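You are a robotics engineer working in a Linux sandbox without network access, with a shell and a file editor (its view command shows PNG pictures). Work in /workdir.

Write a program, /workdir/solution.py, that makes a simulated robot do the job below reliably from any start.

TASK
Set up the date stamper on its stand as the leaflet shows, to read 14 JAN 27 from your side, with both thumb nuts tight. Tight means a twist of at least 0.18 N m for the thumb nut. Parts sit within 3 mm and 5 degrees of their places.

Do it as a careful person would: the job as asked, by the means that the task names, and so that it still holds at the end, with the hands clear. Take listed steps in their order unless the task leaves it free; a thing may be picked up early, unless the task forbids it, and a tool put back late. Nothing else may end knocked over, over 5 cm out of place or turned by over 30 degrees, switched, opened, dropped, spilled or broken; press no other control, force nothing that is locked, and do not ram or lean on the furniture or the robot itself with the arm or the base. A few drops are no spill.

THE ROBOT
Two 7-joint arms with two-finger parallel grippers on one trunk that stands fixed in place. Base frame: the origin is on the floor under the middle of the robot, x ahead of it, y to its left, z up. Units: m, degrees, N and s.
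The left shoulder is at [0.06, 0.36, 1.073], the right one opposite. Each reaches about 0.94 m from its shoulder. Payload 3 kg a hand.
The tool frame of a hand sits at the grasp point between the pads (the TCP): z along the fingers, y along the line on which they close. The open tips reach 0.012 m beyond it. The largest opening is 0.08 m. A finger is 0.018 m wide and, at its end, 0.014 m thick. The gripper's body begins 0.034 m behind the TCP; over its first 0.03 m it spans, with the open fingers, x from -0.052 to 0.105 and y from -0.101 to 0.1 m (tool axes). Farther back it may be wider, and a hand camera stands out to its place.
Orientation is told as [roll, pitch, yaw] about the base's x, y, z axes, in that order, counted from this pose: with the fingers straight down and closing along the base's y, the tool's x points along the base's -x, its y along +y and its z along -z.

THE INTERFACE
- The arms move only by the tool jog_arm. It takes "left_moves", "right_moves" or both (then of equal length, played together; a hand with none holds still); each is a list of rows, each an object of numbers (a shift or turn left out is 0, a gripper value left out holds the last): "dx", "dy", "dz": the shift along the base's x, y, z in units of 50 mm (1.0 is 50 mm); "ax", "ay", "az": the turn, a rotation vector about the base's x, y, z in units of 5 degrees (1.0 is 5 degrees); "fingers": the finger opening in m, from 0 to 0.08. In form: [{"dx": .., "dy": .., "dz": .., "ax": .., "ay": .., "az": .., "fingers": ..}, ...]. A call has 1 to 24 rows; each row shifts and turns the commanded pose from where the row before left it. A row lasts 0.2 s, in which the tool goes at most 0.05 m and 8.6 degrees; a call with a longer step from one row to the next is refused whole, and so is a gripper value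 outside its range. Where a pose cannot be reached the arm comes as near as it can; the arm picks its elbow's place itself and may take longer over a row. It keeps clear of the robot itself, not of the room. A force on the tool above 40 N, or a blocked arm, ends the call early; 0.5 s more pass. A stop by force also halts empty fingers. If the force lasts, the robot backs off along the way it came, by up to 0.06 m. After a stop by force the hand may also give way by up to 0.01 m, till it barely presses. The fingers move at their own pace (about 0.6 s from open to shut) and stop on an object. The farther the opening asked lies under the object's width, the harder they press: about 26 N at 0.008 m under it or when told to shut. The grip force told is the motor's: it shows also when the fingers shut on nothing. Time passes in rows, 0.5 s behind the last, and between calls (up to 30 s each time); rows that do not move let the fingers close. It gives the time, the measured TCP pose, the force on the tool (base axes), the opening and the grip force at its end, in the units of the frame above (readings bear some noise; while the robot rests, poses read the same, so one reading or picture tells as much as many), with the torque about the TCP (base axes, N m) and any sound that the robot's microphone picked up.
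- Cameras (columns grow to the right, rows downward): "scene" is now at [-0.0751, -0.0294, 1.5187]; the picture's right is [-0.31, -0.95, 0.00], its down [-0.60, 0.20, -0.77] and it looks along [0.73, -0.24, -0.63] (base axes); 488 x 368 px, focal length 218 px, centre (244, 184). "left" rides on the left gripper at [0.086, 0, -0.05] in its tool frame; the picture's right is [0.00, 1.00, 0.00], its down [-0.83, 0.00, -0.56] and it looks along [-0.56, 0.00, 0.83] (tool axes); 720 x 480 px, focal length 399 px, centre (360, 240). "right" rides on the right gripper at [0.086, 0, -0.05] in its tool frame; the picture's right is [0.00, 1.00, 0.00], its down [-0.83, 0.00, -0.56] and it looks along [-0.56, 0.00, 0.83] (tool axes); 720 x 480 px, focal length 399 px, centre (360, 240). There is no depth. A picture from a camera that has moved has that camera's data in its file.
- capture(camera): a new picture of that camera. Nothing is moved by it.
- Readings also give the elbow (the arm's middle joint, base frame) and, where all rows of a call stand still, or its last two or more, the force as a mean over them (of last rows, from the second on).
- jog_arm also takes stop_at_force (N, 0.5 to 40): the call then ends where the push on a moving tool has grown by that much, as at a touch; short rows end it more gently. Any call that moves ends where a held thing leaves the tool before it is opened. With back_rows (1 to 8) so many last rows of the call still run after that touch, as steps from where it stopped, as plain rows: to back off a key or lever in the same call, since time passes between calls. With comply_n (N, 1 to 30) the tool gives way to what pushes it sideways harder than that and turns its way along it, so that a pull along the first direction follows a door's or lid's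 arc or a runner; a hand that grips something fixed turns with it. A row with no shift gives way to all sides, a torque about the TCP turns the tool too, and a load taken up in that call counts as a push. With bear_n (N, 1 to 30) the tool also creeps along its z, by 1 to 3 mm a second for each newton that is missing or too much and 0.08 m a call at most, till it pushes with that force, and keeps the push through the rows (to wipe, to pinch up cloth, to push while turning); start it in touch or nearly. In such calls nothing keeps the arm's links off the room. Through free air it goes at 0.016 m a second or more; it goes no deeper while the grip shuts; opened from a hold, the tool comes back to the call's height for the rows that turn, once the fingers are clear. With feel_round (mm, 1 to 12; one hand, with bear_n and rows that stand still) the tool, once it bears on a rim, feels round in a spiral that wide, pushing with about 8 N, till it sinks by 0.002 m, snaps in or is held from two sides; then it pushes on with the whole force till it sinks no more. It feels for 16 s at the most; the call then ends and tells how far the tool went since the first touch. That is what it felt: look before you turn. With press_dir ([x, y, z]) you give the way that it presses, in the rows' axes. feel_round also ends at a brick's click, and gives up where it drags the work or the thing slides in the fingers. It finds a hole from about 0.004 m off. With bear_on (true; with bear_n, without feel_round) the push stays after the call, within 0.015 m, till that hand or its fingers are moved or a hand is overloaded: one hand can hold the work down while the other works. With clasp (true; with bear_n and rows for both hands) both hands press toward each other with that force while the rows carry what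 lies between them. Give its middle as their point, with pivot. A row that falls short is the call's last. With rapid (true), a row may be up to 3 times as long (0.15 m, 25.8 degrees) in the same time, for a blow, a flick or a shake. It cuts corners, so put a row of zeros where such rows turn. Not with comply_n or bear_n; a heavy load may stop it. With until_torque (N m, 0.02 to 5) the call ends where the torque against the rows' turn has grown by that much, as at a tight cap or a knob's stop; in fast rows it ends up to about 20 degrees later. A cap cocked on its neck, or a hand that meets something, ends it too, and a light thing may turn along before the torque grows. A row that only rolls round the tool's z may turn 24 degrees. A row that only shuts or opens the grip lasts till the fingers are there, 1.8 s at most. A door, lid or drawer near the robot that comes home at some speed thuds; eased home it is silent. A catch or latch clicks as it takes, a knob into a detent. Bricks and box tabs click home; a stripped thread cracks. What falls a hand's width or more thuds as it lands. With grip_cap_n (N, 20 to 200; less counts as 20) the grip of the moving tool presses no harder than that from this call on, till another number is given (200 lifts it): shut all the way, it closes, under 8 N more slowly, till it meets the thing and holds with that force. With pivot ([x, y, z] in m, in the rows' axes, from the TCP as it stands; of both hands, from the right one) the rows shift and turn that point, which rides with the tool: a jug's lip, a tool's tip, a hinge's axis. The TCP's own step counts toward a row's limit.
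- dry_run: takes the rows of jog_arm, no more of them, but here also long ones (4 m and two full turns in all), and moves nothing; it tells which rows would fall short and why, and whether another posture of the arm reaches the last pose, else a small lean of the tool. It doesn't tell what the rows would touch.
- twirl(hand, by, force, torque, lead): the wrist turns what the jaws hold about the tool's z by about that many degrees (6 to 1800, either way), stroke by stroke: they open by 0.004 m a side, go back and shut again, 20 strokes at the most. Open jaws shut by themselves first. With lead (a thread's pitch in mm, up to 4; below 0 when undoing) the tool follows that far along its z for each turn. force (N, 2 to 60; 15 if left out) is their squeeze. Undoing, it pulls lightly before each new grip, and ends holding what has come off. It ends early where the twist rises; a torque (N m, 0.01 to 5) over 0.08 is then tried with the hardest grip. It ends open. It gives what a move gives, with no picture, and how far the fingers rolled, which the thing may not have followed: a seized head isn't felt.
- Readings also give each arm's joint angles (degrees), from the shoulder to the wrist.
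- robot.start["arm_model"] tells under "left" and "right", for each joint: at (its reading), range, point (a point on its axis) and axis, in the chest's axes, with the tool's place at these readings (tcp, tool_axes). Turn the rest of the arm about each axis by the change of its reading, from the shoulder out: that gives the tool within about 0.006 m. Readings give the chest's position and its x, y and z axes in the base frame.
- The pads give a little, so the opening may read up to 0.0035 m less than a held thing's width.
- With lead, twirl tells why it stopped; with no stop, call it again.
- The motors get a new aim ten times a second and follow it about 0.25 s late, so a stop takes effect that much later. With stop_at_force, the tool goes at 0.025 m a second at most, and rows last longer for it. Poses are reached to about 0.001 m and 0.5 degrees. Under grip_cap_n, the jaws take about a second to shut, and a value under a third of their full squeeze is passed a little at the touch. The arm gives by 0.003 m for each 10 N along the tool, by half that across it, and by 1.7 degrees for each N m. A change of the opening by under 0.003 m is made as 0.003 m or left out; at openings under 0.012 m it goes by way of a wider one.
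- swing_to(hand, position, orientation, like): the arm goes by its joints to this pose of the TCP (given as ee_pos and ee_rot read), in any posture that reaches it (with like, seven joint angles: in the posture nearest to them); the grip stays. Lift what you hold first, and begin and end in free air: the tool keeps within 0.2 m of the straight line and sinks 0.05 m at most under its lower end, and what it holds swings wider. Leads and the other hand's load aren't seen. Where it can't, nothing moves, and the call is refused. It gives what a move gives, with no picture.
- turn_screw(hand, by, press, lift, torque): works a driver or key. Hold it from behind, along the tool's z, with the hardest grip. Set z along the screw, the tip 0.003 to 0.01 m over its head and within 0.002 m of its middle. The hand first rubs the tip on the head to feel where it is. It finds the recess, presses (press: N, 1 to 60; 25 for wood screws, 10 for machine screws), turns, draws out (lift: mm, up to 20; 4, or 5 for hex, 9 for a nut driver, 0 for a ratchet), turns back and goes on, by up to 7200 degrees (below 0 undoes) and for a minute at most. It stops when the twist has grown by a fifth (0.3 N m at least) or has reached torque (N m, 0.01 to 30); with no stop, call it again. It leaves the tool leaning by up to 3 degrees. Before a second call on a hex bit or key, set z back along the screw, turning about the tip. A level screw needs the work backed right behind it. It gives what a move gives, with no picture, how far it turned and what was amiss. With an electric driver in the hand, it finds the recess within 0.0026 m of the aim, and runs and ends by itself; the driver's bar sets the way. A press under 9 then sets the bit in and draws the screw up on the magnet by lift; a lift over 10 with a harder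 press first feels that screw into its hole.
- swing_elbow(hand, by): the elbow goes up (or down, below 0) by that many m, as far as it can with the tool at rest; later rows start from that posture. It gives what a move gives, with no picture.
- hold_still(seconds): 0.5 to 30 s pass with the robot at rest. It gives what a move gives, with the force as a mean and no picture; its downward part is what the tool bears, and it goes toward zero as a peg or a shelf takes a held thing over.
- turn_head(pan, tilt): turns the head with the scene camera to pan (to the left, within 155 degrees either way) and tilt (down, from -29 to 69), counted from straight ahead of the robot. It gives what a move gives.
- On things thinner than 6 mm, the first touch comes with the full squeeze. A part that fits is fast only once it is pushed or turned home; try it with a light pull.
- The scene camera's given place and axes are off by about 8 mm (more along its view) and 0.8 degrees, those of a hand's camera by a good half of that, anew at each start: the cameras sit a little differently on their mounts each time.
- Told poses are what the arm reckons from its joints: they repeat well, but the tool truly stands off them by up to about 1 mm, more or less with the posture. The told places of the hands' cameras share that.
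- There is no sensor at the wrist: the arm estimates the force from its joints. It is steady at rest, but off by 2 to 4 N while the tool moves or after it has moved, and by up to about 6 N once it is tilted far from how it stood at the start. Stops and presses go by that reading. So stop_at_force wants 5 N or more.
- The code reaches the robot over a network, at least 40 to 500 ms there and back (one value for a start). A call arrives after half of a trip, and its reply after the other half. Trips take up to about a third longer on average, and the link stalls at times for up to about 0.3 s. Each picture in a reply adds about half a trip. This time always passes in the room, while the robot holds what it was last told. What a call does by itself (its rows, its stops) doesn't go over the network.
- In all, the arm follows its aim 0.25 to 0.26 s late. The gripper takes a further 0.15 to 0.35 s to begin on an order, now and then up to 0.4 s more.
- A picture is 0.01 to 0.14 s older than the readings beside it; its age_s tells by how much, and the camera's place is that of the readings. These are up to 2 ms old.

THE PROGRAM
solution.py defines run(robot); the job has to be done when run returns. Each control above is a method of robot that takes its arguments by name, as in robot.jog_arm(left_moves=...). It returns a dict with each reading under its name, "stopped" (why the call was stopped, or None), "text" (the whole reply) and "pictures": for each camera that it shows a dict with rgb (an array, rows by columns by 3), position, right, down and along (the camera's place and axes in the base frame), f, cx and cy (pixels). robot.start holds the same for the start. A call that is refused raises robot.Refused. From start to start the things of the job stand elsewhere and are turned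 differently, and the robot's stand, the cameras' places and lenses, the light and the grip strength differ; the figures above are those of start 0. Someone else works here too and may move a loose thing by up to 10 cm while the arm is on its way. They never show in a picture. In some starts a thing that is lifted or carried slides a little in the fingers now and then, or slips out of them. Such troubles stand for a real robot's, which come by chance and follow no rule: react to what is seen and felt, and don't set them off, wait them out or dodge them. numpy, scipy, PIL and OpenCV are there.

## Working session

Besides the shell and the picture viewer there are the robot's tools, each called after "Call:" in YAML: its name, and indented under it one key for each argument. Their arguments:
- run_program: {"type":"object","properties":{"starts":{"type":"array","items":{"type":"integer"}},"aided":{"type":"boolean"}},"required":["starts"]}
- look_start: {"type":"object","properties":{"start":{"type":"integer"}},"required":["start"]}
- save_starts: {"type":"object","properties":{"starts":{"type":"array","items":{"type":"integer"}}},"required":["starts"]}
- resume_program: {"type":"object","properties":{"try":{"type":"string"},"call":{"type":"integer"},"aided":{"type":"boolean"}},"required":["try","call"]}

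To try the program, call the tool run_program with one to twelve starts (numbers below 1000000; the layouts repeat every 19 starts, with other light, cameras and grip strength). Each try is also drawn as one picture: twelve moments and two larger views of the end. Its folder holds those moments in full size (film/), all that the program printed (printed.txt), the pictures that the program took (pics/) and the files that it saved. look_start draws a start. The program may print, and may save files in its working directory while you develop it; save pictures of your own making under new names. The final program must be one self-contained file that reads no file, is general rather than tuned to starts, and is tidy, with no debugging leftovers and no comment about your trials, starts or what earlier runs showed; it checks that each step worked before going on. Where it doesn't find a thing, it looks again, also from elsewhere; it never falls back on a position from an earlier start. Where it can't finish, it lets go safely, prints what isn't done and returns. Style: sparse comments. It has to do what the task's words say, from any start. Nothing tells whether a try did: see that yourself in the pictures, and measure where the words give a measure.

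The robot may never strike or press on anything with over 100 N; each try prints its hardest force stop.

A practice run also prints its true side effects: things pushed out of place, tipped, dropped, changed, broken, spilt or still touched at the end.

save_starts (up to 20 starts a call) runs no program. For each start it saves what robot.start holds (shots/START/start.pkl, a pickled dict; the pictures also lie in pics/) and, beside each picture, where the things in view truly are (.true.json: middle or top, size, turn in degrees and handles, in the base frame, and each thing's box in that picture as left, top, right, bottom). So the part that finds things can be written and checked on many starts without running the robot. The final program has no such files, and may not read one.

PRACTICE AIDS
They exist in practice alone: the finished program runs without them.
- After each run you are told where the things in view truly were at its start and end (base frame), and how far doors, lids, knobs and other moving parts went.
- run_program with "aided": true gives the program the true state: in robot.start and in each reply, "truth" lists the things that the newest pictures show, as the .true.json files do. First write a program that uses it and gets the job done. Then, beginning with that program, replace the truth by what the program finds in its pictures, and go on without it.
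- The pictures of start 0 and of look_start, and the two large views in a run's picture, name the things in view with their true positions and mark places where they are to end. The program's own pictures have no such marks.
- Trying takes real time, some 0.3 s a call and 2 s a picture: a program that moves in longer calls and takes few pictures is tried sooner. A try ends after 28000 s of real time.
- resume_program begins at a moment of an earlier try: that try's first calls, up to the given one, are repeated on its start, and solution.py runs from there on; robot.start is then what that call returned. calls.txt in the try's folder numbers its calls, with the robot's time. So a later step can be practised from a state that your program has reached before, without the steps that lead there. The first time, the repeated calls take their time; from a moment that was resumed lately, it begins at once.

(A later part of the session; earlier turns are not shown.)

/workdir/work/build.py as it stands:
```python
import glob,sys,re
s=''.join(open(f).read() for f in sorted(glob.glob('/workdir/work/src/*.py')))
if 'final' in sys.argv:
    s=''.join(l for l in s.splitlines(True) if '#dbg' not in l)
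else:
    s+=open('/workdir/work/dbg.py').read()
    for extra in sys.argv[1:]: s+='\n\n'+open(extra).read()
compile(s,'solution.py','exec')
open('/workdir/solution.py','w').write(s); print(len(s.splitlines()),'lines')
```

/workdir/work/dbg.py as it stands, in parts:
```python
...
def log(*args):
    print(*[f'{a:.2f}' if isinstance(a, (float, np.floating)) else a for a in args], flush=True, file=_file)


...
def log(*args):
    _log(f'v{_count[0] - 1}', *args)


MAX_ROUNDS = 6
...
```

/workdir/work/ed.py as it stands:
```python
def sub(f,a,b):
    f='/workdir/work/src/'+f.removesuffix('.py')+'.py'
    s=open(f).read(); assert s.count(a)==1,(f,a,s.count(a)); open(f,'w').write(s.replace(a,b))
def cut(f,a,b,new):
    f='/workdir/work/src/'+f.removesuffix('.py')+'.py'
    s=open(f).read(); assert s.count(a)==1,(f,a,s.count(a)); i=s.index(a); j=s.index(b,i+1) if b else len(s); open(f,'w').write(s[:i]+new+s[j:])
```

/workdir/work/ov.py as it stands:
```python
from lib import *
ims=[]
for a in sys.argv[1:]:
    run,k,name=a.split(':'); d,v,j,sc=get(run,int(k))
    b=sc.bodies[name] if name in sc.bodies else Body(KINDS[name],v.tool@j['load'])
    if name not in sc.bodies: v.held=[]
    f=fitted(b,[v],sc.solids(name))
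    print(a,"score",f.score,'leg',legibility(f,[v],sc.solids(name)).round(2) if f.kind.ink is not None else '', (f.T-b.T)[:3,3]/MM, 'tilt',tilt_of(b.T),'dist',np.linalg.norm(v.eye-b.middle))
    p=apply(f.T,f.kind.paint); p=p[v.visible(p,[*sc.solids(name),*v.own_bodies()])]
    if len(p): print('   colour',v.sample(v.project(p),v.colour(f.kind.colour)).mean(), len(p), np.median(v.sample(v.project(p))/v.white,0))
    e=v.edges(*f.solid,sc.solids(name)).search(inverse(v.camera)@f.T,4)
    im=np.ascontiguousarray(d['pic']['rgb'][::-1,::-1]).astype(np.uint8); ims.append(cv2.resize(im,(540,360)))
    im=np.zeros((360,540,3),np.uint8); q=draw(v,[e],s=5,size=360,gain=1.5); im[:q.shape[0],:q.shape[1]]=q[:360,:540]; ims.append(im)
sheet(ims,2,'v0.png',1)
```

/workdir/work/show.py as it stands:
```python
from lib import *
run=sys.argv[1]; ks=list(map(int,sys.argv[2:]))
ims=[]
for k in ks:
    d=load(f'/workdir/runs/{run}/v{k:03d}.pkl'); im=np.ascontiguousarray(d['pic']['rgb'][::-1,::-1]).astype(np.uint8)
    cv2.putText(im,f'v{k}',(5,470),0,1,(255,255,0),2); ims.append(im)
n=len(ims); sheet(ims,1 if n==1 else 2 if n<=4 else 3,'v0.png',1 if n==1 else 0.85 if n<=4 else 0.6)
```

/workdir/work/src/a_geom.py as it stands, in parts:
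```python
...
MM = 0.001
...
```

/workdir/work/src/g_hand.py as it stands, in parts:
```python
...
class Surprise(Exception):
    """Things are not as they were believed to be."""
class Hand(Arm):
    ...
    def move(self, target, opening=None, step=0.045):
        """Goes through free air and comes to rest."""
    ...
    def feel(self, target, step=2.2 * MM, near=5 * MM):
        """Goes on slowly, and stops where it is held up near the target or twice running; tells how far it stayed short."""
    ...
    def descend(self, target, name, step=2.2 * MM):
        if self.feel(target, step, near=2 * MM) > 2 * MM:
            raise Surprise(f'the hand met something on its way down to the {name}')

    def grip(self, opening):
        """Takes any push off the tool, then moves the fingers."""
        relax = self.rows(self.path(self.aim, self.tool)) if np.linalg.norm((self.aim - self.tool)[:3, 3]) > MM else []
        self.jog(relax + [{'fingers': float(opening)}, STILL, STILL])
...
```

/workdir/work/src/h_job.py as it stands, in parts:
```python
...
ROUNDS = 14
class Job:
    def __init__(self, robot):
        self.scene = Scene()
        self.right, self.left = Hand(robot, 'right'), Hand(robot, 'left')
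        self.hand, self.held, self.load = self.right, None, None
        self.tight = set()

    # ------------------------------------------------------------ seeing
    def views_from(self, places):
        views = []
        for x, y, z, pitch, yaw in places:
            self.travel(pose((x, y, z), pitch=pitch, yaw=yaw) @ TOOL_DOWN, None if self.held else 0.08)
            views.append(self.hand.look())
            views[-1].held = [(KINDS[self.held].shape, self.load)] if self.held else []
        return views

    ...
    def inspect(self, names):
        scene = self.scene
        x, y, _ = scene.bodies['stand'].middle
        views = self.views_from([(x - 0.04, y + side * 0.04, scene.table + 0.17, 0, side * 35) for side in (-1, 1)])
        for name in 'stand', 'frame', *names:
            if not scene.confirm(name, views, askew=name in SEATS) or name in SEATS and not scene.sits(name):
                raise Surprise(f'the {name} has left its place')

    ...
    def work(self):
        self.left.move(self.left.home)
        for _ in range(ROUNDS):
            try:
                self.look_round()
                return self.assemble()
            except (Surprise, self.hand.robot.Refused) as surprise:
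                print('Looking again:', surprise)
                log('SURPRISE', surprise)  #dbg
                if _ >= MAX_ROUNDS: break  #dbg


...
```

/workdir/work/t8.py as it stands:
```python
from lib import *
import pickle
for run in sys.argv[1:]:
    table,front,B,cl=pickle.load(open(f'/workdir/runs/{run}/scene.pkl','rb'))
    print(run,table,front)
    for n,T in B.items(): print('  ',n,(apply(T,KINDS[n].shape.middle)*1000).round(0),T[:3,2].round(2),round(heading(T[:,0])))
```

Call:
run_program:
  starts: [41,39,57,58,59,60]

```text
start 41: the program ran to its end; ended at 761 s after 448 calls; force stops 0; side effects: none; picture: runs/026_start41/film.png
truly, at the start (base frame, m): stamp stand middle [0.744, -0.316, 0.747], turned -94.0 degrees; type frame middle [0.638, -0.273, 0.752], turned -81.0 degrees; month block middle [0.649, -0.102, 0.753], turned 52.0 degrees; day block middle [0.586, -0.133, 0.745], turned 150.0 degrees; year block middle [0.818, -0.032, 0.745], turned 169.0 degrees; stamp handle middle [0.682, -0.554, 0.757], turned 74.0 degrees; thumb nut middle [0.618, -0.393, 0.736], turned -85.0 degrees; thumb nut middle [0.681, -0.675, 0.736], turned -15.0 degrees; hinge pin middle [0.749, 0.21, 0.755], turned -90.0 degrees; timer knob middle [0.74, 0.12, 0.738], turned -55.0 degrees; pressing arm middle [0.625, 0.196, 0.751], turned -90.0 degrees; pin rest middle [0.749, 0.21, 0.743], turned -90.0 degrees; year block middle [0.667, -0.036, 0.753], turned -90.0 degrees; month block middle [0.722, -0.091, 0.753], turned -90.0 degrees; type board middle [0.694, -0.091, 0.734], turned -90.0 degrees; day block middle [0.667, -0.146, 0.753], turned -90.0 degrees
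truly, at the end (base frame, m): stamp stand middle [0.744, -0.316, 0.747], turned -94.0 degrees; type frame middle [0.745, -0.316, 0.782], turned 86.0 degrees; month block middle [0.745, -0.316, 0.771], turned -93.0 degrees; day block middle [0.747, -0.286, 0.771], turned -95.0 degrees; year block middle [0.743, -0.346, 0.771], turned -94.0 degrees; stamp handle middle [0.745, -0.317, 0.814], turned -94.0 degrees; thumb nut middle [0.749, -0.256, 0.805], turned 18.0 degrees; thumb nut middle [0.741, -0.376, 0.805], turned -68.0 degrees; heating strip middle [0.62, 0.455, 0.748], turned -90.0 degrees; strip rest middle [0.62, 0.455, 0.738], turned -90.0 degrees; insulating bar middle [0.615, 0.665, 0.736], turned -90.0 degrees; pressing arm middle [0.625, 0.196, 0.751], turned -90.0 degrees; sealing machine body middle [0.76, 0.41, 0.781], turned -90.0 degrees
Not done: the first nut is not tight; the second nut is not tight

start 39: the program ran to its end; ended at 669 s after 426 calls; force stops 0; side effects: none; picture: runs/026_start39/film.png
truly, at the start (base frame, m): stamp stand middle [0.769, -0.331, 0.747], turned -97.0 degrees; type frame middle [0.622, -0.281, 0.752], turned -67.0 degrees; month block middle [0.737, -0.147, 0.753], turned -8.0 degrees; day block middle [0.802, 0.042, 0.745], turned -13.0 degrees; year block middle [0.588, -0.113, 0.745], turned 10.0 degrees; stamp handle middle [0.741, -0.625, 0.757], turned -45.0 degrees; thumb nut middle [0.657, -0.393, 0.736], turned -105.0 degrees; thumb nut middle [0.725, -0.469, 0.736], turned -35.0 degrees; year block middle [0.673, -0.04, 0.753], turned -90.0 degrees; day block middle [0.673, -0.15, 0.753], turned -90.0 degrees; pressing arm middle [0.625, 0.196, 0.751], turned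 -90.0 degrees; month block middle [0.728, -0.095, 0.753], turned -90.0 degrees; type board middle [0.7, -0.095, 0.734], turned -90.0 degrees; timer knob middle [0.74, 0.12, 0.738], turned -55.0 degrees; hinge pin middle [0.749, 0.21, 0.755], turned -90.0 degrees
truly, at the end (base frame, m): stamp stand middle [0.769, -0.331, 0.747], turned -97.0 degrees; type frame middle [0.769, -0.331, 0.782], turned 83.0 degrees; month block middle [0.769, -0.331, 0.771], turned -97.0 degrees; day block middle [0.773, -0.302, 0.771], turned -98.0 degrees; year block middle [0.766, -0.36, 0.771], turned -97.0 degrees; stamp handle middle [0.77, -0.33, 0.814], turned -97.0 degrees; thumb nut middle [0.762, -0.391, 0.805], turned -93.0 degrees; thumb nut middle [0.776, -0.271, 0.805], turned 95.0 degrees; heating strip middle [0.62, 0.455, 0.748], turned -90.0 degrees; strip rest middle [0.62, 0.455, 0.738], turned -90.0 degrees; insulating bar middle [0.615, 0.665, 0.736], turned -90.0 degrees; pressing arm middle [0.625, 0.196, 0.751], turned -90.0 degrees; sealing machine body middle [0.76, 0.41, 0.781], turned -90.0 degrees
Looking again: the second nut is not where it was
Not done: the first nut is not tight; the second nut is not tight

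start 57: the program ran to its end; ended at 811 s after 455 calls; force stops 0; side effects: none; picture: runs/026_start57/film.png
truly, at the start (base frame, m): stamp stand middle [0.744, -0.331, 0.747], turned -93.0 degrees; type frame middle [0.605, -0.297, 0.752], turned -98.0 degrees; month block middle [0.589, -0.167, 0.745], turned 14.0 degrees; day block middle [0.79, -0.163, 0.745], turned 52.0 degrees; year block middle [0.633, 0.037, 0.745], turned 150.0 degrees; stamp handle middle [0.751, -0.576, 0.757], turned -56.0 degrees; thumb nut middle [0.619, -0.559, 0.736], turned 52.0 degrees; thumb nut middle [0.626, -0.442, 0.736], turned -9.0 degrees; year block middle [0.672, -0.04, 0.753], turned -90.0 degrees; pressing arm middle [0.625, 0.196, 0.751], turned -90.0 degrees; day block middle [0.672, -0.15, 0.753], turned -90.0 degrees; type board middle [0.7, -0.095, 0.734], turned -90.0 degrees; month block middle [0.727, -0.095, 0.753], turned -90.0 degrees; timer knob middle [0.74, 0.12, 0.738], turned -55.0 degrees; hinge pin middle [0.749, 0.21, 0.755], turned -90.0 degrees; pin rest middle [0.749, 0.21, 0.743], turned -90.0 degrees
truly, at the end (base frame, m): stamp stand middle [0.744, -0.331, 0.747], turned -93.0 degrees; type frame middle [0.744, -0.331, 0.782], turned -93.0 degrees; month block middle [0.744, -0.331, 0.771], turned -93.0 degrees; day block middle [0.746, -0.301, 0.771], turned -93.0 degrees; year block middle [0.742, -0.36, 0.771], turned -94.0 degrees; stamp handle middle [0.744, -0.331, 0.814], turned 87.0 degrees; thumb nut middle [0.74, -0.391, 0.799], turned 77.0 degrees; thumb nut middle [0.747, -0.271, 0.8], turned 169.0 degrees; heating strip middle [0.62, 0.455, 0.748], turned -90.0 degrees; strip rest middle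 [0.62, 0.455, 0.738], turned -90.0 degrees; insulating bar middle [0.615, 0.665, 0.736], turned -90.0 degrees; pressing arm middle [0.625, 0.196, 0.751], turned -90.0 degrees; sealing machine body middle [0.76, 0.41, 0.781], turned -90.0 degrees
Looking again: the day is not where it was
The stamper is set up, and both nuts are tight.

start 58: the program ran to its end; ended at 967 s after 449 calls; force stops 0; side effects: none; picture: runs/026_start58/film.png
truly, at the start (base frame, m): stamp stand middle [0.769, -0.331, 0.747], turned -97.0 degrees; type frame middle [0.622, -0.281, 0.752], turned -67.0 degrees; month block middle [0.737, -0.147, 0.753], turned -8.0 degrees; day block middle [0.802, 0.042, 0.745], turned -13.0 degrees; year block middle [0.588, -0.113, 0.745], turned 10.0 degrees; stamp handle middle [0.741, -0.625, 0.757], turned -45.0 degrees; thumb nut middle [0.657, -0.393, 0.736], turned -105.0 degrees; thumb nut middle [0.725, -0.469, 0.736], turned -35.0 degrees; year block middle [0.673, -0.04, 0.753], turned -90.0 degrees; month block middle [0.728, -0.095, 0.753], turned -90.0 degrees; day block middle [0.673, -0.15, 0.753], turned -90.0 degrees; type board middle [0.7, -0.095, 0.734], turned -90.0 degrees; pressing arm middle [0.625, 0.196, 0.751], turned -90.0 degrees; timer knob middle [0.74, 0.12, 0.738], turned -55.0 degrees; hinge pin middle [0.749, 0.21, 0.755], turned -90.0 degrees; pin rest middle [0.749, 0.21, 0.743], turned -90.0 degrees
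truly, at the end (base frame, m): stamp stand middle [0.769, -0.331, 0.747], turned -97.0 degrees; type frame middle [0.769, -0.33, 0.782], turned 83.0 degrees; month block middle [0.769, -0.331, 0.771], turned -97.0 degrees; day block middle [0.773, -0.301, 0.771], turned -97.0 degrees; year block middle [0.766, -0.359, 0.771], turned -97.0 degrees; stamp handle middle [0.769, -0.33, 0.814], turned 83.0 degrees; thumb nut middle [0.776, -0.271, 0.799], turned -87.0 degrees; thumb nut middle [0.762, -0.39, 0.799], turned 81.0 degrees; heating strip middle [0.62, 0.455, 0.748], turned -90.0 degrees; strip rest middle [0.62, 0.455, 0.738], turned -90.0 degrees; insulating bar middle [0.615, 0.665, 0.736], turned -90.0 degrees; pressing arm middle [0.625, 0.196, 0.751], turned -90.0 degrees; sealing machine body middle [0.76, 0.41, 0.781], turned -90.0 degrees
Looking again: the year has left its place
Looking again: the handle is not where it was
The stamper is set up, and both nuts are tight.

start 59: the program ran to its end; ended at 997 s after 538 calls; force stops 0; side effects: none; picture: runs/026_start59/film.png
truly, at the start (base frame, m): stamp stand middle [0.771, -0.296, 0.747], turned -90.0 degrees; type frame middle [0.578, -0.24, 0.752], turned -95.0 degrees; month block middle [0.868, -0.036, 0.745], turned -104.0 degrees; day block middle [0.65, -0.301, 0.745], turned 41.0 degrees; year block middle [0.768, 0.061, 0.745], turned 70.0 degrees; stamp handle middle [0.772, -0.541, 0.757], turned -98.0 degrees; thumb nut middle [0.592, -0.426, 0.736], turned 70.0 degrees; thumb nut middle [0.615, -0.578, 0.736], turned -44.0 degrees; pressing arm middle [0.625, 0.196, 0.751], turned -90.0 degrees; hinge pin middle [0.749, 0.21, 0.755], turned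 -90.0 degrees; day block middle [0.672, -0.15, 0.753], turned -90.0 degrees; timer knob middle [0.74, 0.12, 0.738], turned -55.0 degrees; pin rest middle [0.749, 0.21, 0.743], turned -90.0 degrees; year block middle [0.672, -0.04, 0.753], turned -90.0 degrees; month block middle [0.727, -0.095, 0.753], turned -90.0 degrees; type board middle [0.7, -0.095, 0.734], turned -90.0 degrees
truly, at the end (base frame, m): stamp stand middle [0.771, -0.297, 0.747], turned -90.0 degrees; type frame middle [0.771, -0.296, 0.782], turned -90.0 degrees; month block middle [0.772, -0.296, 0.771], turned -90.0 degrees; day block middle [0.771, -0.266, 0.771], turned -90.0 degrees; year block middle [0.772, -0.325, 0.771], turned -90.0 degrees; stamp handle middle [0.772, -0.297, 0.814], turned 90.0 degrees; thumb nut middle [0.771, -0.356, 0.799], turned 125.0 degrees; thumb nut middle [0.771, -0.236, 0.799], turned 80.0 degrees; heating strip middle [0.62, 0.455, 0.748], turned -90.0 degrees; strip rest middle [0.62, 0.455, 0.738], turned -90.0 degrees; insulating bar middle [0.615, 0.665, 0.736], turned -90.0 degrees; pressing arm middle [0.625, 0.196, 0.751], turned -90.0 degrees; sealing machine body middle [0.76, 0.41, 0.781], turned -90.0 degrees
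Looking again: the arm was stopped (stopped in row 4 (right hand): the held thing left the tool; the commanded pose is now the measured one)
Looking again: the arm was stopped (stopped in row 4 (right hand): the held thing left the tool; the commanded pose is now the measured one)
Looking again: the hand met something on its way down to the first nut
The stamper is set up, and both nuts are tight.

start 60: the program ran to its end; ended at 836 s after 433 calls; force stops 0; side effects: none; picture: runs/026_start60/film.png
truly, at the start (base frame, m): stamp stand middle [0.744, -0.316, 0.747], turned -94.0 degrees; type frame middle [0.638, -0.273, 0.752], turned -81.0 degrees; month block middle [0.649, -0.102, 0.753], turned 52.0 degrees; day block middle [0.586, -0.133, 0.745], turned 150.0 degrees; year block middle [0.818, -0.032, 0.745], turned 169.0 degrees; stamp handle middle [0.682, -0.554, 0.757], turned 74.0 degrees; thumb nut middle [0.618, -0.393, 0.736], turned -85.0 degrees; thumb nut middle [0.681, -0.675, 0.736], turned -15.0 degrees; year block middle [0.667, -0.036, 0.753], turned -90.0 degrees; pressing arm middle [0.625, 0.196, 0.751], turned -90.0 degrees; month block middle [0.722, -0.091, 0.753], turned -90.0 degrees; day block middle [0.667, -0.146, 0.753], turned -90.0 degrees; type board middle [0.694, -0.091, 0.734], turned -90.0 degrees; timer knob middle [0.74, 0.12, 0.738], turned -55.0 degrees; hinge pin middle [0.749, 0.21, 0.755], turned -90.0 degrees; pin rest middle [0.749, 0.21, 0.743], turned -90.0 degrees
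truly, at the end (base frame, m): stamp stand middle [0.744, -0.316, 0.747], turned -94.0 degrees; type frame middle [0.744, -0.315, 0.782], turned 86.0 degrees; month block middle [0.744, -0.315, 0.771], turned -94.0 degrees; day block middle [0.746, -0.286, 0.771], turned -94.0 degrees; year block middle [0.742, -0.345, 0.771], turned -94.0 degrees; stamp handle middle [0.745, -0.315, 0.814], turned -94.0 degrees; thumb nut middle [0.74, -0.375, 0.799], turned -40.0 degrees; thumb nut middle [0.748, -0.256, 0.8], turned 168.0 degrees; heating strip middle [0.62, 0.455, 0.748], turned -90.0 degrees; strip rest middle [0.62, 0.455, 0.738], turned -90.0 degrees; insulating bar middle [0.615, 0.665, 0.736], turned -90.0 degrees; pressing arm middle [0.625, 0.196, 0.751], turned -90.0 degrees; sealing machine body middle [0.76, 0.41, 0.781], turned -90.0 degrees
The stamper is set up, and both nuts are tight.
```

```bash
cd /workdir/runs; grep -h "felt" 026_*/log.txt | cut -c1-120; echo; grep -v "confirm\|held\|in hand\|grip\|short" 026_start41/log.txt | cut -c1-150 | tail -22; for s in 58 59; do echo == $s; grep -B7 -A2 SURPRISE 026_start$s/log.txt | cut -c1-200; done
```

```text
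v37   felt [0.42 0.31 6.59] [ 0.2 -0.8  0.6]
v66   felt [ 0.5  -0.73  8.99] [ 0.1 -1.2  1.9]
v66   felt [ 0.2  -0.53  8.99] [ 0.5 -2.1  2.1]
v48   felt [ 0.18 -0.28 19.41] [-1.5  0.9  0.1]
v91   felt [0.73 0.24 7.41] [ 0.8 -0.3 -1.6]
v32   felt [ 0.3   0.25 18.97] [-0.5 -2.   1.7]
v32   felt [ 0.2   0.25 18.67] [-0.6 -1.2  1.4]

v62 YEAR 15.36 right lean 20.00 20.00 [ 0.76 -0.6   0.73]
v66   felt [ 0.5  -0.73  8.99] [ 0.1 -1.2  1.9]
v66   felt [ 0.2  -0.53  8.99] [ 0.5 -2.1  2.1]
v66   down [ 0.2  -0.53  6.53] [ 0.5 -2.1  2.1]
v67 YEAR 2.58 right lean 0.00 0.05 seat
v73   sunk [ 0.42 -0.03  0.26] [-0.5 -0.8  1.2]
v76 HANDLE 15.98 right lean 21.99 65.00 [ 0.74 -0.61  0.73]
v80   down [ 0.   -0.13  0.97] [ 1.  -0.8  3.8]
v81 HANDLE 0.00 right lean 0.00 0.05 seat
v87   sunk [ 0.87 -0.61  0.1 ] [-1.  -0.6  1. ]
v88 FIRST NUT 78.81 right lean 0.00 0.00 [ 0.71 -0.56  0.74]
v92   down [ 0.3   0.   -0.72] [-1.3 -0.7  3. ]
v93 FIRST NUT 55.96 right lean 50.00 25.00 [ 0.71 -0.55  0.74]
v97   down [1.1  0.22 1.02] [-1.4 -1.2  3.3]
v98 FIRST NUT 21.93 right lean 50.00 25.00 [ 0.71 -0.56  0.73]
v102   down [0.4  0.45 2.14] [ 0.5 -1.   2.6]
v103 FIRST NUT 0.00 right lean 0.00 0.05 seat
v109   sunk [-0.01  0.4  -1.07] [-0.5 -2.7  1.2]
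v110 SECOND NUT 28.87 right lean 35.00 25.00 [ 0.7  -0.5   0.73]
v114   down [ 0.32 -0.63  2.04] [ 0.2 -2.8  1.7]
v115 SECOND NUT 0.09 right lean 0.00 0.04 seat
v121   sunk [-0.04 -0.19 -0.09] [-0.9 -1.4  2.9]
== 58
v39   sunk [0.33 0.15 0.49] [-0.9 -0.7 -0.3]
v40     confirm year 0.72 [0.18 1.04 0.  ] 0.80
v42     confirm stand 0.67 [ 0.63 -0.13  0.01] 0.08
v42     confirm frame 0.67 [-0.15  0.02  0.  ] 0.05
v42     confirm day 0.64 [ 0.15 -0.47  0.  ] 0.02
v42     confirm month 0.54 [-0.03 -0.38  0.  ] 0.19
v42     confirm year 0.62 [ 0.   -1.84  4.45] 6.14
v42 SURPRISE the year has left its place
v50     confirm leaflet 0.71 [0.14 0.45 0.01] 0.06
v50     confirm stand 0.74 [-0.48  0.16  0.01] 0.16
--
v52     confirm stand 0.68 [ 0.29 -0.21  0.01] 0.12
v52     confirm frame 0.70 [-0.34  0.1   0.  ] 0.13
v52     confirm day 0.71 [0.05 0.05 0.  ] 0.12
v52     confirm month 0.59 [ 0.14 -0.01  0.  ] 0.45
v52     confirm year 0.54 [0.14 0.06 0.  ] 0.98
v52 HANDLE 0.00 right lean 0.01 0.06 seat
v53     confirm handle 0.00 [0. 0. 0.] 0.00
v53 SURPRISE the handle is not where it was
v61     confirm leaflet 0.70 [-0.13 -0.34  0.01] 0.02
v61     confirm stand 0.75 [-0.37  0.02  0.02] 0.10
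== 59
v7   short by [ 1.32 -0.66  0.86] 0.14 [-3.0, 26.4, 14.5, 129.4, -15.0, 25.7, -61.5] [-0.4 -0.3  1.9]
v8     confirm frame 0.71 [-0.05  0.47  0.01] 0.05
v9     confirm frame 0.70 [0.24 0.1  0.01] 0.01
v9   grip 39.60 36.50 [0.  1.1 0.6]
v10   in hand 0.70 [-0.05 -0.12 -0.12] 0.02
v11     held 0.71 [-0.13 -0.   -0.3 ] 0.40 0.71 [-0.14  0.01 -0.32] 0.43
v11   STOPPED: stopped in row 4 (right hand): the held thing left the tool; the commanded pose is now the measured one [ 579.4 -238.9  792.2] [-0.1  0.6  0.6]
v11 SURPRISE the arm was stopped (stopped in row 4 (right hand): the held thing left the tool; the commanded pose is now the measured one)
v15   short by [-1.3  0.2  1.4] 0.17 [16.1, 38.9, 8.8, 75.3, -5.9, 66.1, 25.3] [-1.1 -0.1  1.7]
v19     confirm leaflet 0.71 [ 0.33 -0.09  0.03] 0.03
--
v39 MONTH 0.58 right lean 0.00 0.04 seat
v40     confirm month 0.63 [-0.3  -0.07  0.  ] 0.11
v41     confirm month 0.65 [ 0.42 -0.06  0.  ] 0.18
v41   grip 20.10 36.00 [-0.7 -0.1  2.8]
v42   in hand 0.59 [0.47 0.36 0.36] 0.86
v43     held 0.62 [ 0.06  0.07 -0.04] 0.23 0.63 [ 0.09  0.07 -0.03] 0.34
v43   STOPPED: stopped in row 4 (right hand): the held thing left the tool; the commanded pose is now the measured one [ 727.3 -440.   845.4] [-0.8  0.1  1.5]
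v43 SURPRISE the arm was stopped (stopped in row 4 (right hand): the held thing left the tool; the commanded pose is now the measured one)
v51     confirm leaflet 0.73 [-0.24  0.01  0.02] 0.03
v51     confirm stand 0.74 [0.08 0.06 0.02] 0.11
--
v85     held 0.63 [-0.02  0.06 -0.  ] 0.23 0.64 [ 0.13  0.18 -0.21] 1.21
v85     confirm frame 0.77 [-0.04  0.08 -0.  ] 0.05
v85   sunk [-0.01 -0.06  0.02] [-2.6 -2.1  6.2]
v86     confirm first nut 0.69 [-1.05 -1.17  0.  ] 3.78
v87     confirm frame 0.70 [-0.3  -0.48 -0.  ] 0.33
v89     confirm frame 0.76 [-0.18 -0.39 -0.  ] 0.00
v89   gauge 0.68 [ 770.91 -236.62  797.99] over seat 6.16 arc 100
v89 SURPRISE the hand met something on its way down to the first nut
v89   short by [-1.4 -0.7 -0.3] 0.00 [-10.3, 45.7, 25.9, 83.8, -22.4, 55.6, -118.4] [-0.9 -0.7  1.1]
v97     confirm leaflet 0.72 [-0.16 -0.22  0.03] 0.09
```

```bash
cd /workdir/work; sed -n '/^v42 SURP/,/^v52 HANDLE/p' ../runs/026_start58/log.txt | cut -c1-200 | grep -i "year\|table"; python3 ov.py 026_start58:41:year 026_start58:42:year
```

```text
v42 SURPRISE the year has left its place
v50     confirm spare year 0.77 [-0.19  0.01  0.  ] 0.29
v50     confirm year 0.48 [ 0.62  0.08 -0.  ] 0.88
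v50 table 729.82 front 0.55 leaflet 0.71; stand 0.74; board 0.63; handle 0.56; first nut 0.64; second nut 0.64; spare day 0.75; spare month 0.79; spare year 0.77; frame 0.71; day 0.91; month 0.69; yea
v52     confirm year 0.54 [0.14 0.06 0.  ] 0.98
026_start58:41:year score 0.5544362673941456 leg [0.93 0.51] [ 0.69 -1.5   0.  ] tilt 0.015233837925583998 dist 0.21420550770413624
   colour 0.6450652 44 [0.28 0.27 0.25]
026_start58:42:year score 0.48709741209560653 leg [0.95 0.53] [ 0.1  -0.69  0.  ] tilt 0.015233837925583998 dist 0.21069082354568236
   colour 0.5718801 50 [0.37 0.35 0.3 ]
```

View /workdir/work/v0.png

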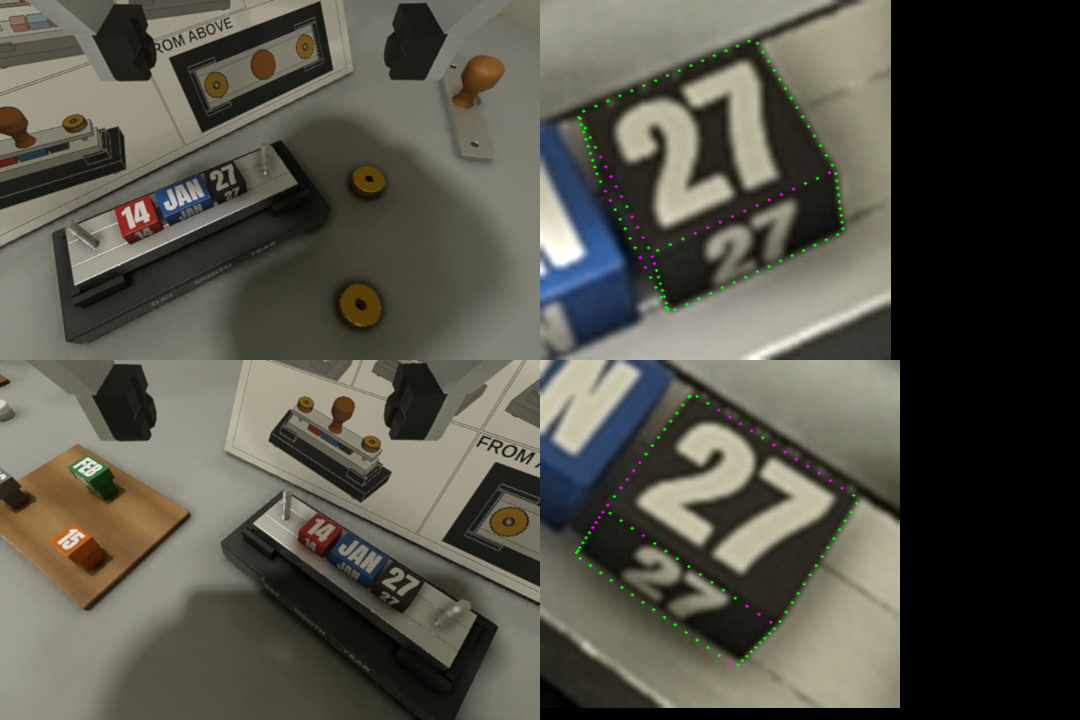

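```bash
cd /workdir/work; cat > e1.py <<'E'
from ed import *
sub('g_hand',"""        if self.feel(target, step, near=2 * MM) > 2 * MM:
            raise Surprise(f'the hand met something on its way down to the {name}')
""","""        if self.feel(target, step, near=2 * MM) > 2 * MM:
            if self.stopped:
                raise Surprise(f'the hand met something on its way down to the {name}')
            log('  late', (self.tool - target)[:3, 3] / MM, self.force)  #dbg
            self.move(target)
""")
sub('h_job',"""        views = self.views_from([(x - 0.04, y + side * 0.04, scene.table + 0.17, 0, side * 35) for side in (-1, 1)])
""","""        back = 0.04 - 0.012 * (self.round % 3)
        views = self.views_from([(x - back, y + side * 0.04, scene.table + 0.17, 0, side * 35) for side in (-1, 0, 1)])
""")
sub('h_job',"        self.tight = set()\n","        self.tight, self.round = set(), 0\n")
sub('h_job',"        for _ in range(ROUNDS):\n","        for self.round in range(ROUNDS):\n")
sub('h_job',"if _ >= MAX_ROUNDS","if self.round >= MAX_ROUNDS")
E
python3 e1.py; python3 build.py
```

```text
1676 lines
```

Call:
run_program:
  starts: [61,62,63,64,65,66]

```text
start 61: the program ran to its end; ended at 1033 s after 544 calls; force stops 0; side effects: none; picture: runs/027_start61/film.png
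truly, at the start (base frame, m): stamp stand middle [0.734, -0.314, 0.747], turned -102.0 degrees; type frame middle [0.625, -0.305, 0.752], turned -90.0 degrees; month block middle [0.794, -0.189, 0.745], turned -23.0 degrees; day block middle [0.598, -0.11, 0.745], turned -41.0 degrees; year block middle [0.788, 0.026, 0.745], turned 49.0 degrees; stamp handle middle [0.733, -0.556, 0.757], turned -125.0 degrees; thumb nut middle [0.572, -0.294, 0.736], turned 39.0 degrees; thumb nut middle [0.711, -0.448, 0.736], turned -56.0 degrees; pressing arm middle [0.625, 0.196, 0.751], turned -90.0 degrees; year block middle [0.672, -0.04, 0.753], turned -90.0 degrees; timer knob middle [0.74, 0.12, 0.738], turned -55.0 degrees; hinge pin middle [0.749, 0.21, 0.755], turned -90.0 degrees; pin rest middle [0.749, 0.21, 0.743], turned -90.0 degrees; month block middle [0.727, -0.095, 0.753], turned -90.0 degrees; type board middle [0.7, -0.095, 0.734], turned -90.0 degrees; day block middle [0.672, -0.15, 0.753], turned -90.0 degrees
truly, at the end (base frame, m): stamp stand middle [0.734, -0.314, 0.747], turned -102.0 degrees; type frame middle [0.734, -0.313, 0.782], turned -103.0 degrees; month block middle [0.735, -0.314, 0.771], turned -102.0 degrees; day block middle [0.741, -0.285, 0.771], turned -102.0 degrees; year block middle [0.728, -0.342, 0.771], turned -103.0 degrees; stamp handle middle [0.735, -0.314, 0.814], turned 77.0 degrees; thumb nut middle [0.747, -0.255, 0.799], turned -11.0 degrees; thumb nut middle [0.721, -0.372, 0.799], turned -90.0 degrees; heating strip middle [0.62, 0.455, 0.748], turned -90.0 degrees; strip rest middle [0.62, 0.455, 0.738], turned -90.0 degrees; insulating bar middle [0.615, 0.665, 0.736], turned -90.0 degrees; pressing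 arm middle [0.625, 0.196, 0.751], turned -90.0 degrees; sealing machine body middle [0.76, 0.41, 0.781], turned -90.0 degrees
The stamper is set up, and both nuts are tight.

start 62: the program ran to its end; ended at 758 s after 452 calls; force stops 0; side effects: none; picture: runs/027_start62/film.png
truly, at the start (base frame, m): stamp stand middle [0.766, -0.354, 0.747], turned -88.0 degrees; type frame middle [0.625, -0.323, 0.752], turned -97.0 degrees; month block middle [0.646, 0.024, 0.745], turned 113.0 degrees; day block middle [0.788, -0.072, 0.745], turned -88.0 degrees; year block middle [0.789, -0.204, 0.745], turned -137.0 degrees; stamp handle middle [0.71, -0.638, 0.757], turned -94.0 degrees; thumb nut middle [0.663, -0.463, 0.736], turned 103.0 degrees; thumb nut middle [0.59, -0.493, 0.736], turned 165.0 degrees; year block middle [0.672, -0.04, 0.753], turned -90.0 degrees; pressing arm middle [0.625, 0.196, 0.751], turned -90.0 degrees; day block middle [0.672, -0.15, 0.753], turned -90.0 degrees; month block middle [0.727, -0.095, 0.753], turned -90.0 degrees; type board middle [0.7, -0.095, 0.734], turned -90.0 degrees; timer knob middle [0.74, 0.12, 0.738], turned -55.0 degrees; hinge pin middle [0.749, 0.21, 0.755], turned -90.0 degrees; pin rest middle [0.749, 0.21, 0.743], turned -90.0 degrees
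truly, at the end (base frame, m): stamp stand middle [0.766, -0.354, 0.747], turned -88.0 degrees; type frame middle [0.766, -0.353, 0.782], turned 92.0 degrees; month block middle [0.766, -0.353, 0.772], turned -88.0 degrees; day block middle [0.765, -0.324, 0.771], turned -88.0 degrees; year block middle [0.767, -0.383, 0.771], turned -88.0 degrees; stamp handle middle [0.767, -0.353, 0.814], turned -88.0 degrees; thumb nut middle [0.769, -0.413, 0.799], turned 127.0 degrees; thumb nut middle [0.764, -0.294, 0.8], turned 35.0 degrees; heating strip middle [0.62, 0.455, 0.748], turned -90.0 degrees; strip rest middle [0.62, 0.455, 0.738], turned -90.0 degrees; insulating bar middle [0.615, 0.665, 0.736], turned -90.0 degrees; pressing arm middle [0.625, 0.196, 0.751], turned -90.0 degrees; sealing machine body middle [0.76, 0.41, 0.781], turned -90.0 degrees
The stamper is set up, and both nuts are tight.

start 63: the program ran to its end; ended at 327 s after 164 calls; force stops 0; side effects: none; picture: runs/027_start63/film.png
truly, at the start (base frame, m): stamp stand middle [0.741, -0.374, 0.747], turned 110.0 degrees; type frame middle [0.601, -0.338, 0.752], turned -86.0 degrees; month block middle [0.602, -0.222, 0.745], turned 36.0 degrees; day block middle [0.796, -0.111, 0.745], turned -160.0 degrees; year block middle [0.612, -0.084, 0.745], turned -131.0 degrees; stamp handle middle [0.765, -0.688, 0.757], turned 138.0 degrees; thumb nut middle [0.644, -0.551, 0.736], turned -89.0 degrees; thumb nut middle [0.598, -0.5, 0.736], turned 168.0 degrees; year block middle [0.672, -0.09, 0.753], turned -90.0 degrees; pressing arm middle [0.625, 0.146, 0.751], turned -90.0 degrees; day block middle [0.672, -0.2, 0.753], turned -90.0 degrees; month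 block middle [0.727, -0.145, 0.753], turned -90.0 degrees; type board middle [0.7, -0.145, 0.734], turned -90.0 degrees; timer knob middle [0.74, 0.07, 0.738], turned -55.0 degrees; hinge pin middle [0.749, 0.16, 0.755], turned -90.0 degrees; pin rest middle [0.749, 0.16, 0.743], turned -90.0 degrees
truly, at the end (base frame, m): stamp stand middle [0.741, -0.374, 0.747], turned 110.0 degrees; type frame middle [0.741, -0.374, 0.782], turned 110.0 degrees; month block middle [0.602, -0.222, 0.745], turned 36.0 degrees; day block middle [0.813, -0.302, 0.74], turned 116.0 degrees; year block middle [0.612, -0.084, 0.745], turned -131.0 degrees; stamp handle middle [0.765, -0.688, 0.757], turned 138.0 degrees; thumb nut middle [0.644, -0.551, 0.736], turned -89.0 degrees; thumb nut middle [0.598, -0.5, 0.736], turned 168.0 degrees; heating strip middle [0.62, 0.405, 0.748], turned -90.0 degrees; strip rest middle [0.62, 0.405, 0.738], turned -90.0 degrees; sealing machine body middle [0.76, 0.36, 0.781], turned -90.0 degrees
Looking again: the arm was stopped (stopped in row 10 (right hand): the held thing left the tool; the commanded pose is now the measured one)
Looking again: there is no way to take the day to its place
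Looking again: there is no way to take the day to its place
Looking again: there is no way to take the day to its place
Looking again: there is no way to take the day to its place
Looking again: there is no way to take the day to its place
Looking again: there is no way to take the day to its place
Not done: the day is not seated; the month is not seated; the year is not seated; the handle is not seated; the first nut is not seated; the second nut is not seated; the first nut is not tight; the second nut is not tight

start 64: the program ran to its end; ended at 936 s after 490 calls; force stops 0; side effects: none; picture: runs/027_start64/film.png
truly, at the start (base frame, m): stamp stand middle [0.736, -0.358, 0.747], turned -78.0 degrees; type frame middle [0.606, -0.346, 0.752], turned 78.0 degrees; month block middle [0.806, -0.029, 0.745], turned -29.0 degrees; day block middle [0.62, -0.075, 0.745], turned 91.0 degrees; year block middle [0.614, -0.135, 0.745], turned -16.0 degrees; stamp handle middle [0.717, -0.657, 0.757], turned 17.0 degrees; thumb nut middle [0.581, -0.482, 0.736], turned -7.0 degrees; thumb nut middle [0.675, -0.506, 0.736], turned -169.0 degrees; year block middle [0.672, -0.04, 0.753], turned -90.0 degrees; month block middle [0.727, -0.095, 0.753], turned -90.0 degrees; timer knob middle [0.74, 0.12, 0.738], turned -55.0 degrees; type board middle [0.7, -0.095, 0.734], turned -90.0 degrees; day block middle [0.672, -0.15, 0.753], turned -90.0 degrees; pressing arm middle [0.625, 0.196, 0.751], turned -90.0 degrees; hinge pin middle [0.749, 0.21, 0.755], turned -90.0 degrees; pin rest middle [0.749, 0.21, 0.743], turned -90.0 degrees
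truly, at the end (base frame, m): stamp stand middle [0.736, -0.358, 0.747], turned -78.0 degrees; type frame middle [0.736, -0.357, 0.782], turned -78.0 degrees; month block middle [0.737, -0.357, 0.771], turned -78.0 degrees; day block middle [0.73, -0.328, 0.771], turned -78.0 degrees; year block middle [0.743, -0.386, 0.771], turned -79.0 degrees; stamp handle middle [0.737, -0.357, 0.814], turned -78.0 degrees; thumb nut middle [0.749, -0.416, 0.799], turned 32.0 degrees; thumb nut middle [0.724, -0.299, 0.8], turned 37.0 degrees; heating strip middle [0.62, 0.455, 0.748], turned -90.0 degrees; strip rest middle [0.62, 0.455, 0.738], turned -90.0 degrees; insulating bar middle [0.615, 0.665, 0.736], turned -90.0 degrees; pressing arm middle [0.625, 0.196, 0.751], turned -90.0 degrees; sealing machine body middle [0.76, 0.41, 0.781], turned -90.0 degrees
Looking again: the arm was stopped (stopped in row 4 (right hand): the held thing left the tool; the commanded pose is now the measured one)
The stamper is set up, and both nuts are tight.

start 65: the program ran to its end; ended at 1170 s after 643 calls; force stops 0; side effects: none; picture: runs/027_start65/film.png
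truly, at the start (base frame, m): stamp stand middle [0.733, -0.363, 0.747], turned -70.0 degrees; type frame middle [0.613, -0.284, 0.752], turned -89.0 degrees; month block middle [0.777, -0.078, 0.745], turned 79.0 degrees; day block middle [0.672, -0.23, 0.745], turned 8.0 degrees; year block middle [0.776, 0.036, 0.745], turned 36.0 degrees; stamp handle middle [0.768, -0.63, 0.757], turned -166.0 degrees; thumb nut middle [0.699, -0.51, 0.736], turned 44.0 degrees; thumb nut middle [0.749, -0.542, 0.736], turned 77.0 degrees; pressing arm middle [0.625, 0.196, 0.751], turned -90.0 degrees; year block middle [0.672, -0.04, 0.753], turned -90.0 degrees; timer knob middle [0.74, 0.12, 0.738], turned -55.0 degrees; day block middle [0.672, -0.15, 0.753], turned -90.0 degrees; type board middle [0.7, -0.095, 0.734], turned -90.0 degrees; month block middle [0.727, -0.095, 0.753], turned -90.0 degrees; hinge pin middle [0.749, 0.21, 0.755], turned -90.0 degrees; pin rest middle [0.749, 0.21, 0.743], turned -90.0 degrees
truly, at the end (base frame, m): stamp stand middle [0.733, -0.363, 0.747], turned -70.0 degrees; type frame middle [0.732, -0.363, 0.782], turned 110.0 degrees; month block middle [0.733, -0.363, 0.772], turned -70.0 degrees; day block middle [0.722, -0.335, 0.771], turned -70.0 degrees; year block middle [0.742, -0.391, 0.771], turned -70.0 degrees; stamp handle middle [0.733, -0.364, 0.814], turned 110.0 degrees; thumb nut middle [0.712, -0.307, 0.8], turned 13.0 degrees; thumb nut middle [0.753, -0.42, 0.799], turned -7.0 degrees; heating strip middle [0.62, 0.455, 0.748], turned -90.0 degrees; strip rest middle [0.62, 0.455, 0.738], turned -90.0 degrees; insulating bar middle [0.615, 0.665, 0.736], turned -90.0 degrees; pressing arm middle [0.625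, 0.196, 0.751], turned -90.0 degrees; sealing machine body middle [0.76, 0.41, 0.781], turned -90.0 degrees
Looking again: the month is not where it was
Looking again: the arm was stopped (stopped in row 6 (right hand): the held thing left the tool; the commanded pose is now the measured one)
Looking again: the arm was stopped (stopped in row 4 (right hand): the held thing left the tool; the commanded pose is now the measured one)
Looking again: the second nut is not where it was
The stamper is set up, and both nuts are tight.

start 66: the program ran to its end; ended at 841 s after 459 calls; force stops 0; side effects: none; picture: runs/027_start66/film.png
truly, at the start (base frame, m): stamp stand middle [0.771, -0.293, 0.747], turned -95.0 degrees; type frame middle [0.671, -0.336, 0.752], turned 97.0 degrees; month block middle [0.585, -0.183, 0.745], turned 141.0 degrees; day block middle [0.744, 0.014, 0.753], turned -46.0 degrees; year block middle [0.845, -0.049, 0.745], turned -169.0 degrees; stamp handle middle [0.744, -0.57, 0.757], turned -80.0 degrees; thumb nut middle [0.737, -0.428, 0.736], turned -130.0 degrees; thumb nut middle [0.67, -0.615, 0.736], turned -60.0 degrees; pressing arm middle [0.625, 0.196, 0.751], turned -90.0 degrees; year block middle [0.666, -0.028, 0.753], turned -80.0 degrees; hinge pin middle [0.749, 0.21, 0.755], turned -90.0 degrees; timer knob middle [0.74, 0.12, 0.738], turned -55.0 degrees; pin rest middle [0.749, 0.21, 0.743], turned -90.0 degrees; month block middle [0.729, -0.073, 0.753], turned -80.0 degrees; type board middle [0.702, -0.078, 0.734], turned -80.0 degrees; day block middle [0.685, -0.137, 0.753], turned -80.0 degrees
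truly, at the end (base frame, m): stamp stand middle [0.771, -0.293, 0.747], turned -95.0 degrees; type frame middle [0.771, -0.293, 0.782], turned -95.0 degrees; month block middle [0.771, -0.293, 0.771], turned -96.0 degrees; day block middle [0.774, -0.264, 0.771], turned -95.0 degrees; year block middle [0.768, -0.323, 0.771], turned -95.0 degrees; stamp handle middle [0.771, -0.294, 0.814], turned 85.0 degrees; thumb nut middle [0.776, -0.233, 0.8], turned 25.0 degrees; thumb nut middle [0.765, -0.353, 0.799], turned -48.0 degrees; heating strip middle [0.62, 0.455, 0.748], turned -90.0 degrees; strip rest middle [0.62, 0.455, 0.738], turned -90.0 degrees; insulating bar middle [0.615, 0.665, 0.736], turned -90.0 degrees; pressing arm middle [0.625, 0.196, 0.751], turned -90.0 degrees; sealing machine body middle [0.76, 0.41, 0.781], turned -90.0 degrees
Looking again: the first nut is not where it was
The stamper is set up, and both nuts are tight.
```

```bash
cd /workdir/work; python3 t8.py 027_start63; grep -n "SURPRISE\|DAY\|STOPPED" ../runs/027_start63/log.txt | cut -c1-200 | head -5; python3 show.py 027_start63 23 24 25 26
```

```text
027_start63 0.7291376313523511 0.548
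   leaflet [ 911. -382.  862.] [-0.87  0.03  0.49] -92
   stand [ 740. -374.  747.] [0. 0. 1.] 110
   board [ 700. -145.  733.] [0. 0. 1.] 90
   handle [ 764. -688.  756.] [-0.  0.  1.] 137
   month [ 602. -222.  745.] [0. 0. 1.] 37
   first nut [ 644. -551.  735.] [-0.  0.  1.] 0
   second nut [ 598. -499.  735.] [0. 0. 1.] -15
   spare day [ 673. -200.  753.] [-0. -0.  1.] -90
   spare month [ 727. -145.  753.] [-0.  0.  1.] -90
   year [612. -84. 745.] [-0. -0.  1.] -131
   spare year [673. -90. 753.] [-0. -0.  1.] -90
   frame [ 741. -374.  781.] [-0.  0.  1.] -70
   day [ 813. -302.  739.] [-0.89 -0.43  0.16] -64
16:v14 DAY 0.92 right lean 0.01 0.02 seat
22:v18   STOPPED: stopped in row 10 (right hand): the held thing left the tool; the commanded pose is now the measured one [ 751.1 -273.1  846.1] [-1.3  0.2  0.5]
23:v18 SURPRISE the arm was stopped (stopped in row 10 (right hand): the held thing left the tool; the commanded pose is now the measured one)
37:v26 SURPRISE there is no way to take the day to its place
52:v34 SURPRISE there is no way to take the day to its place
```

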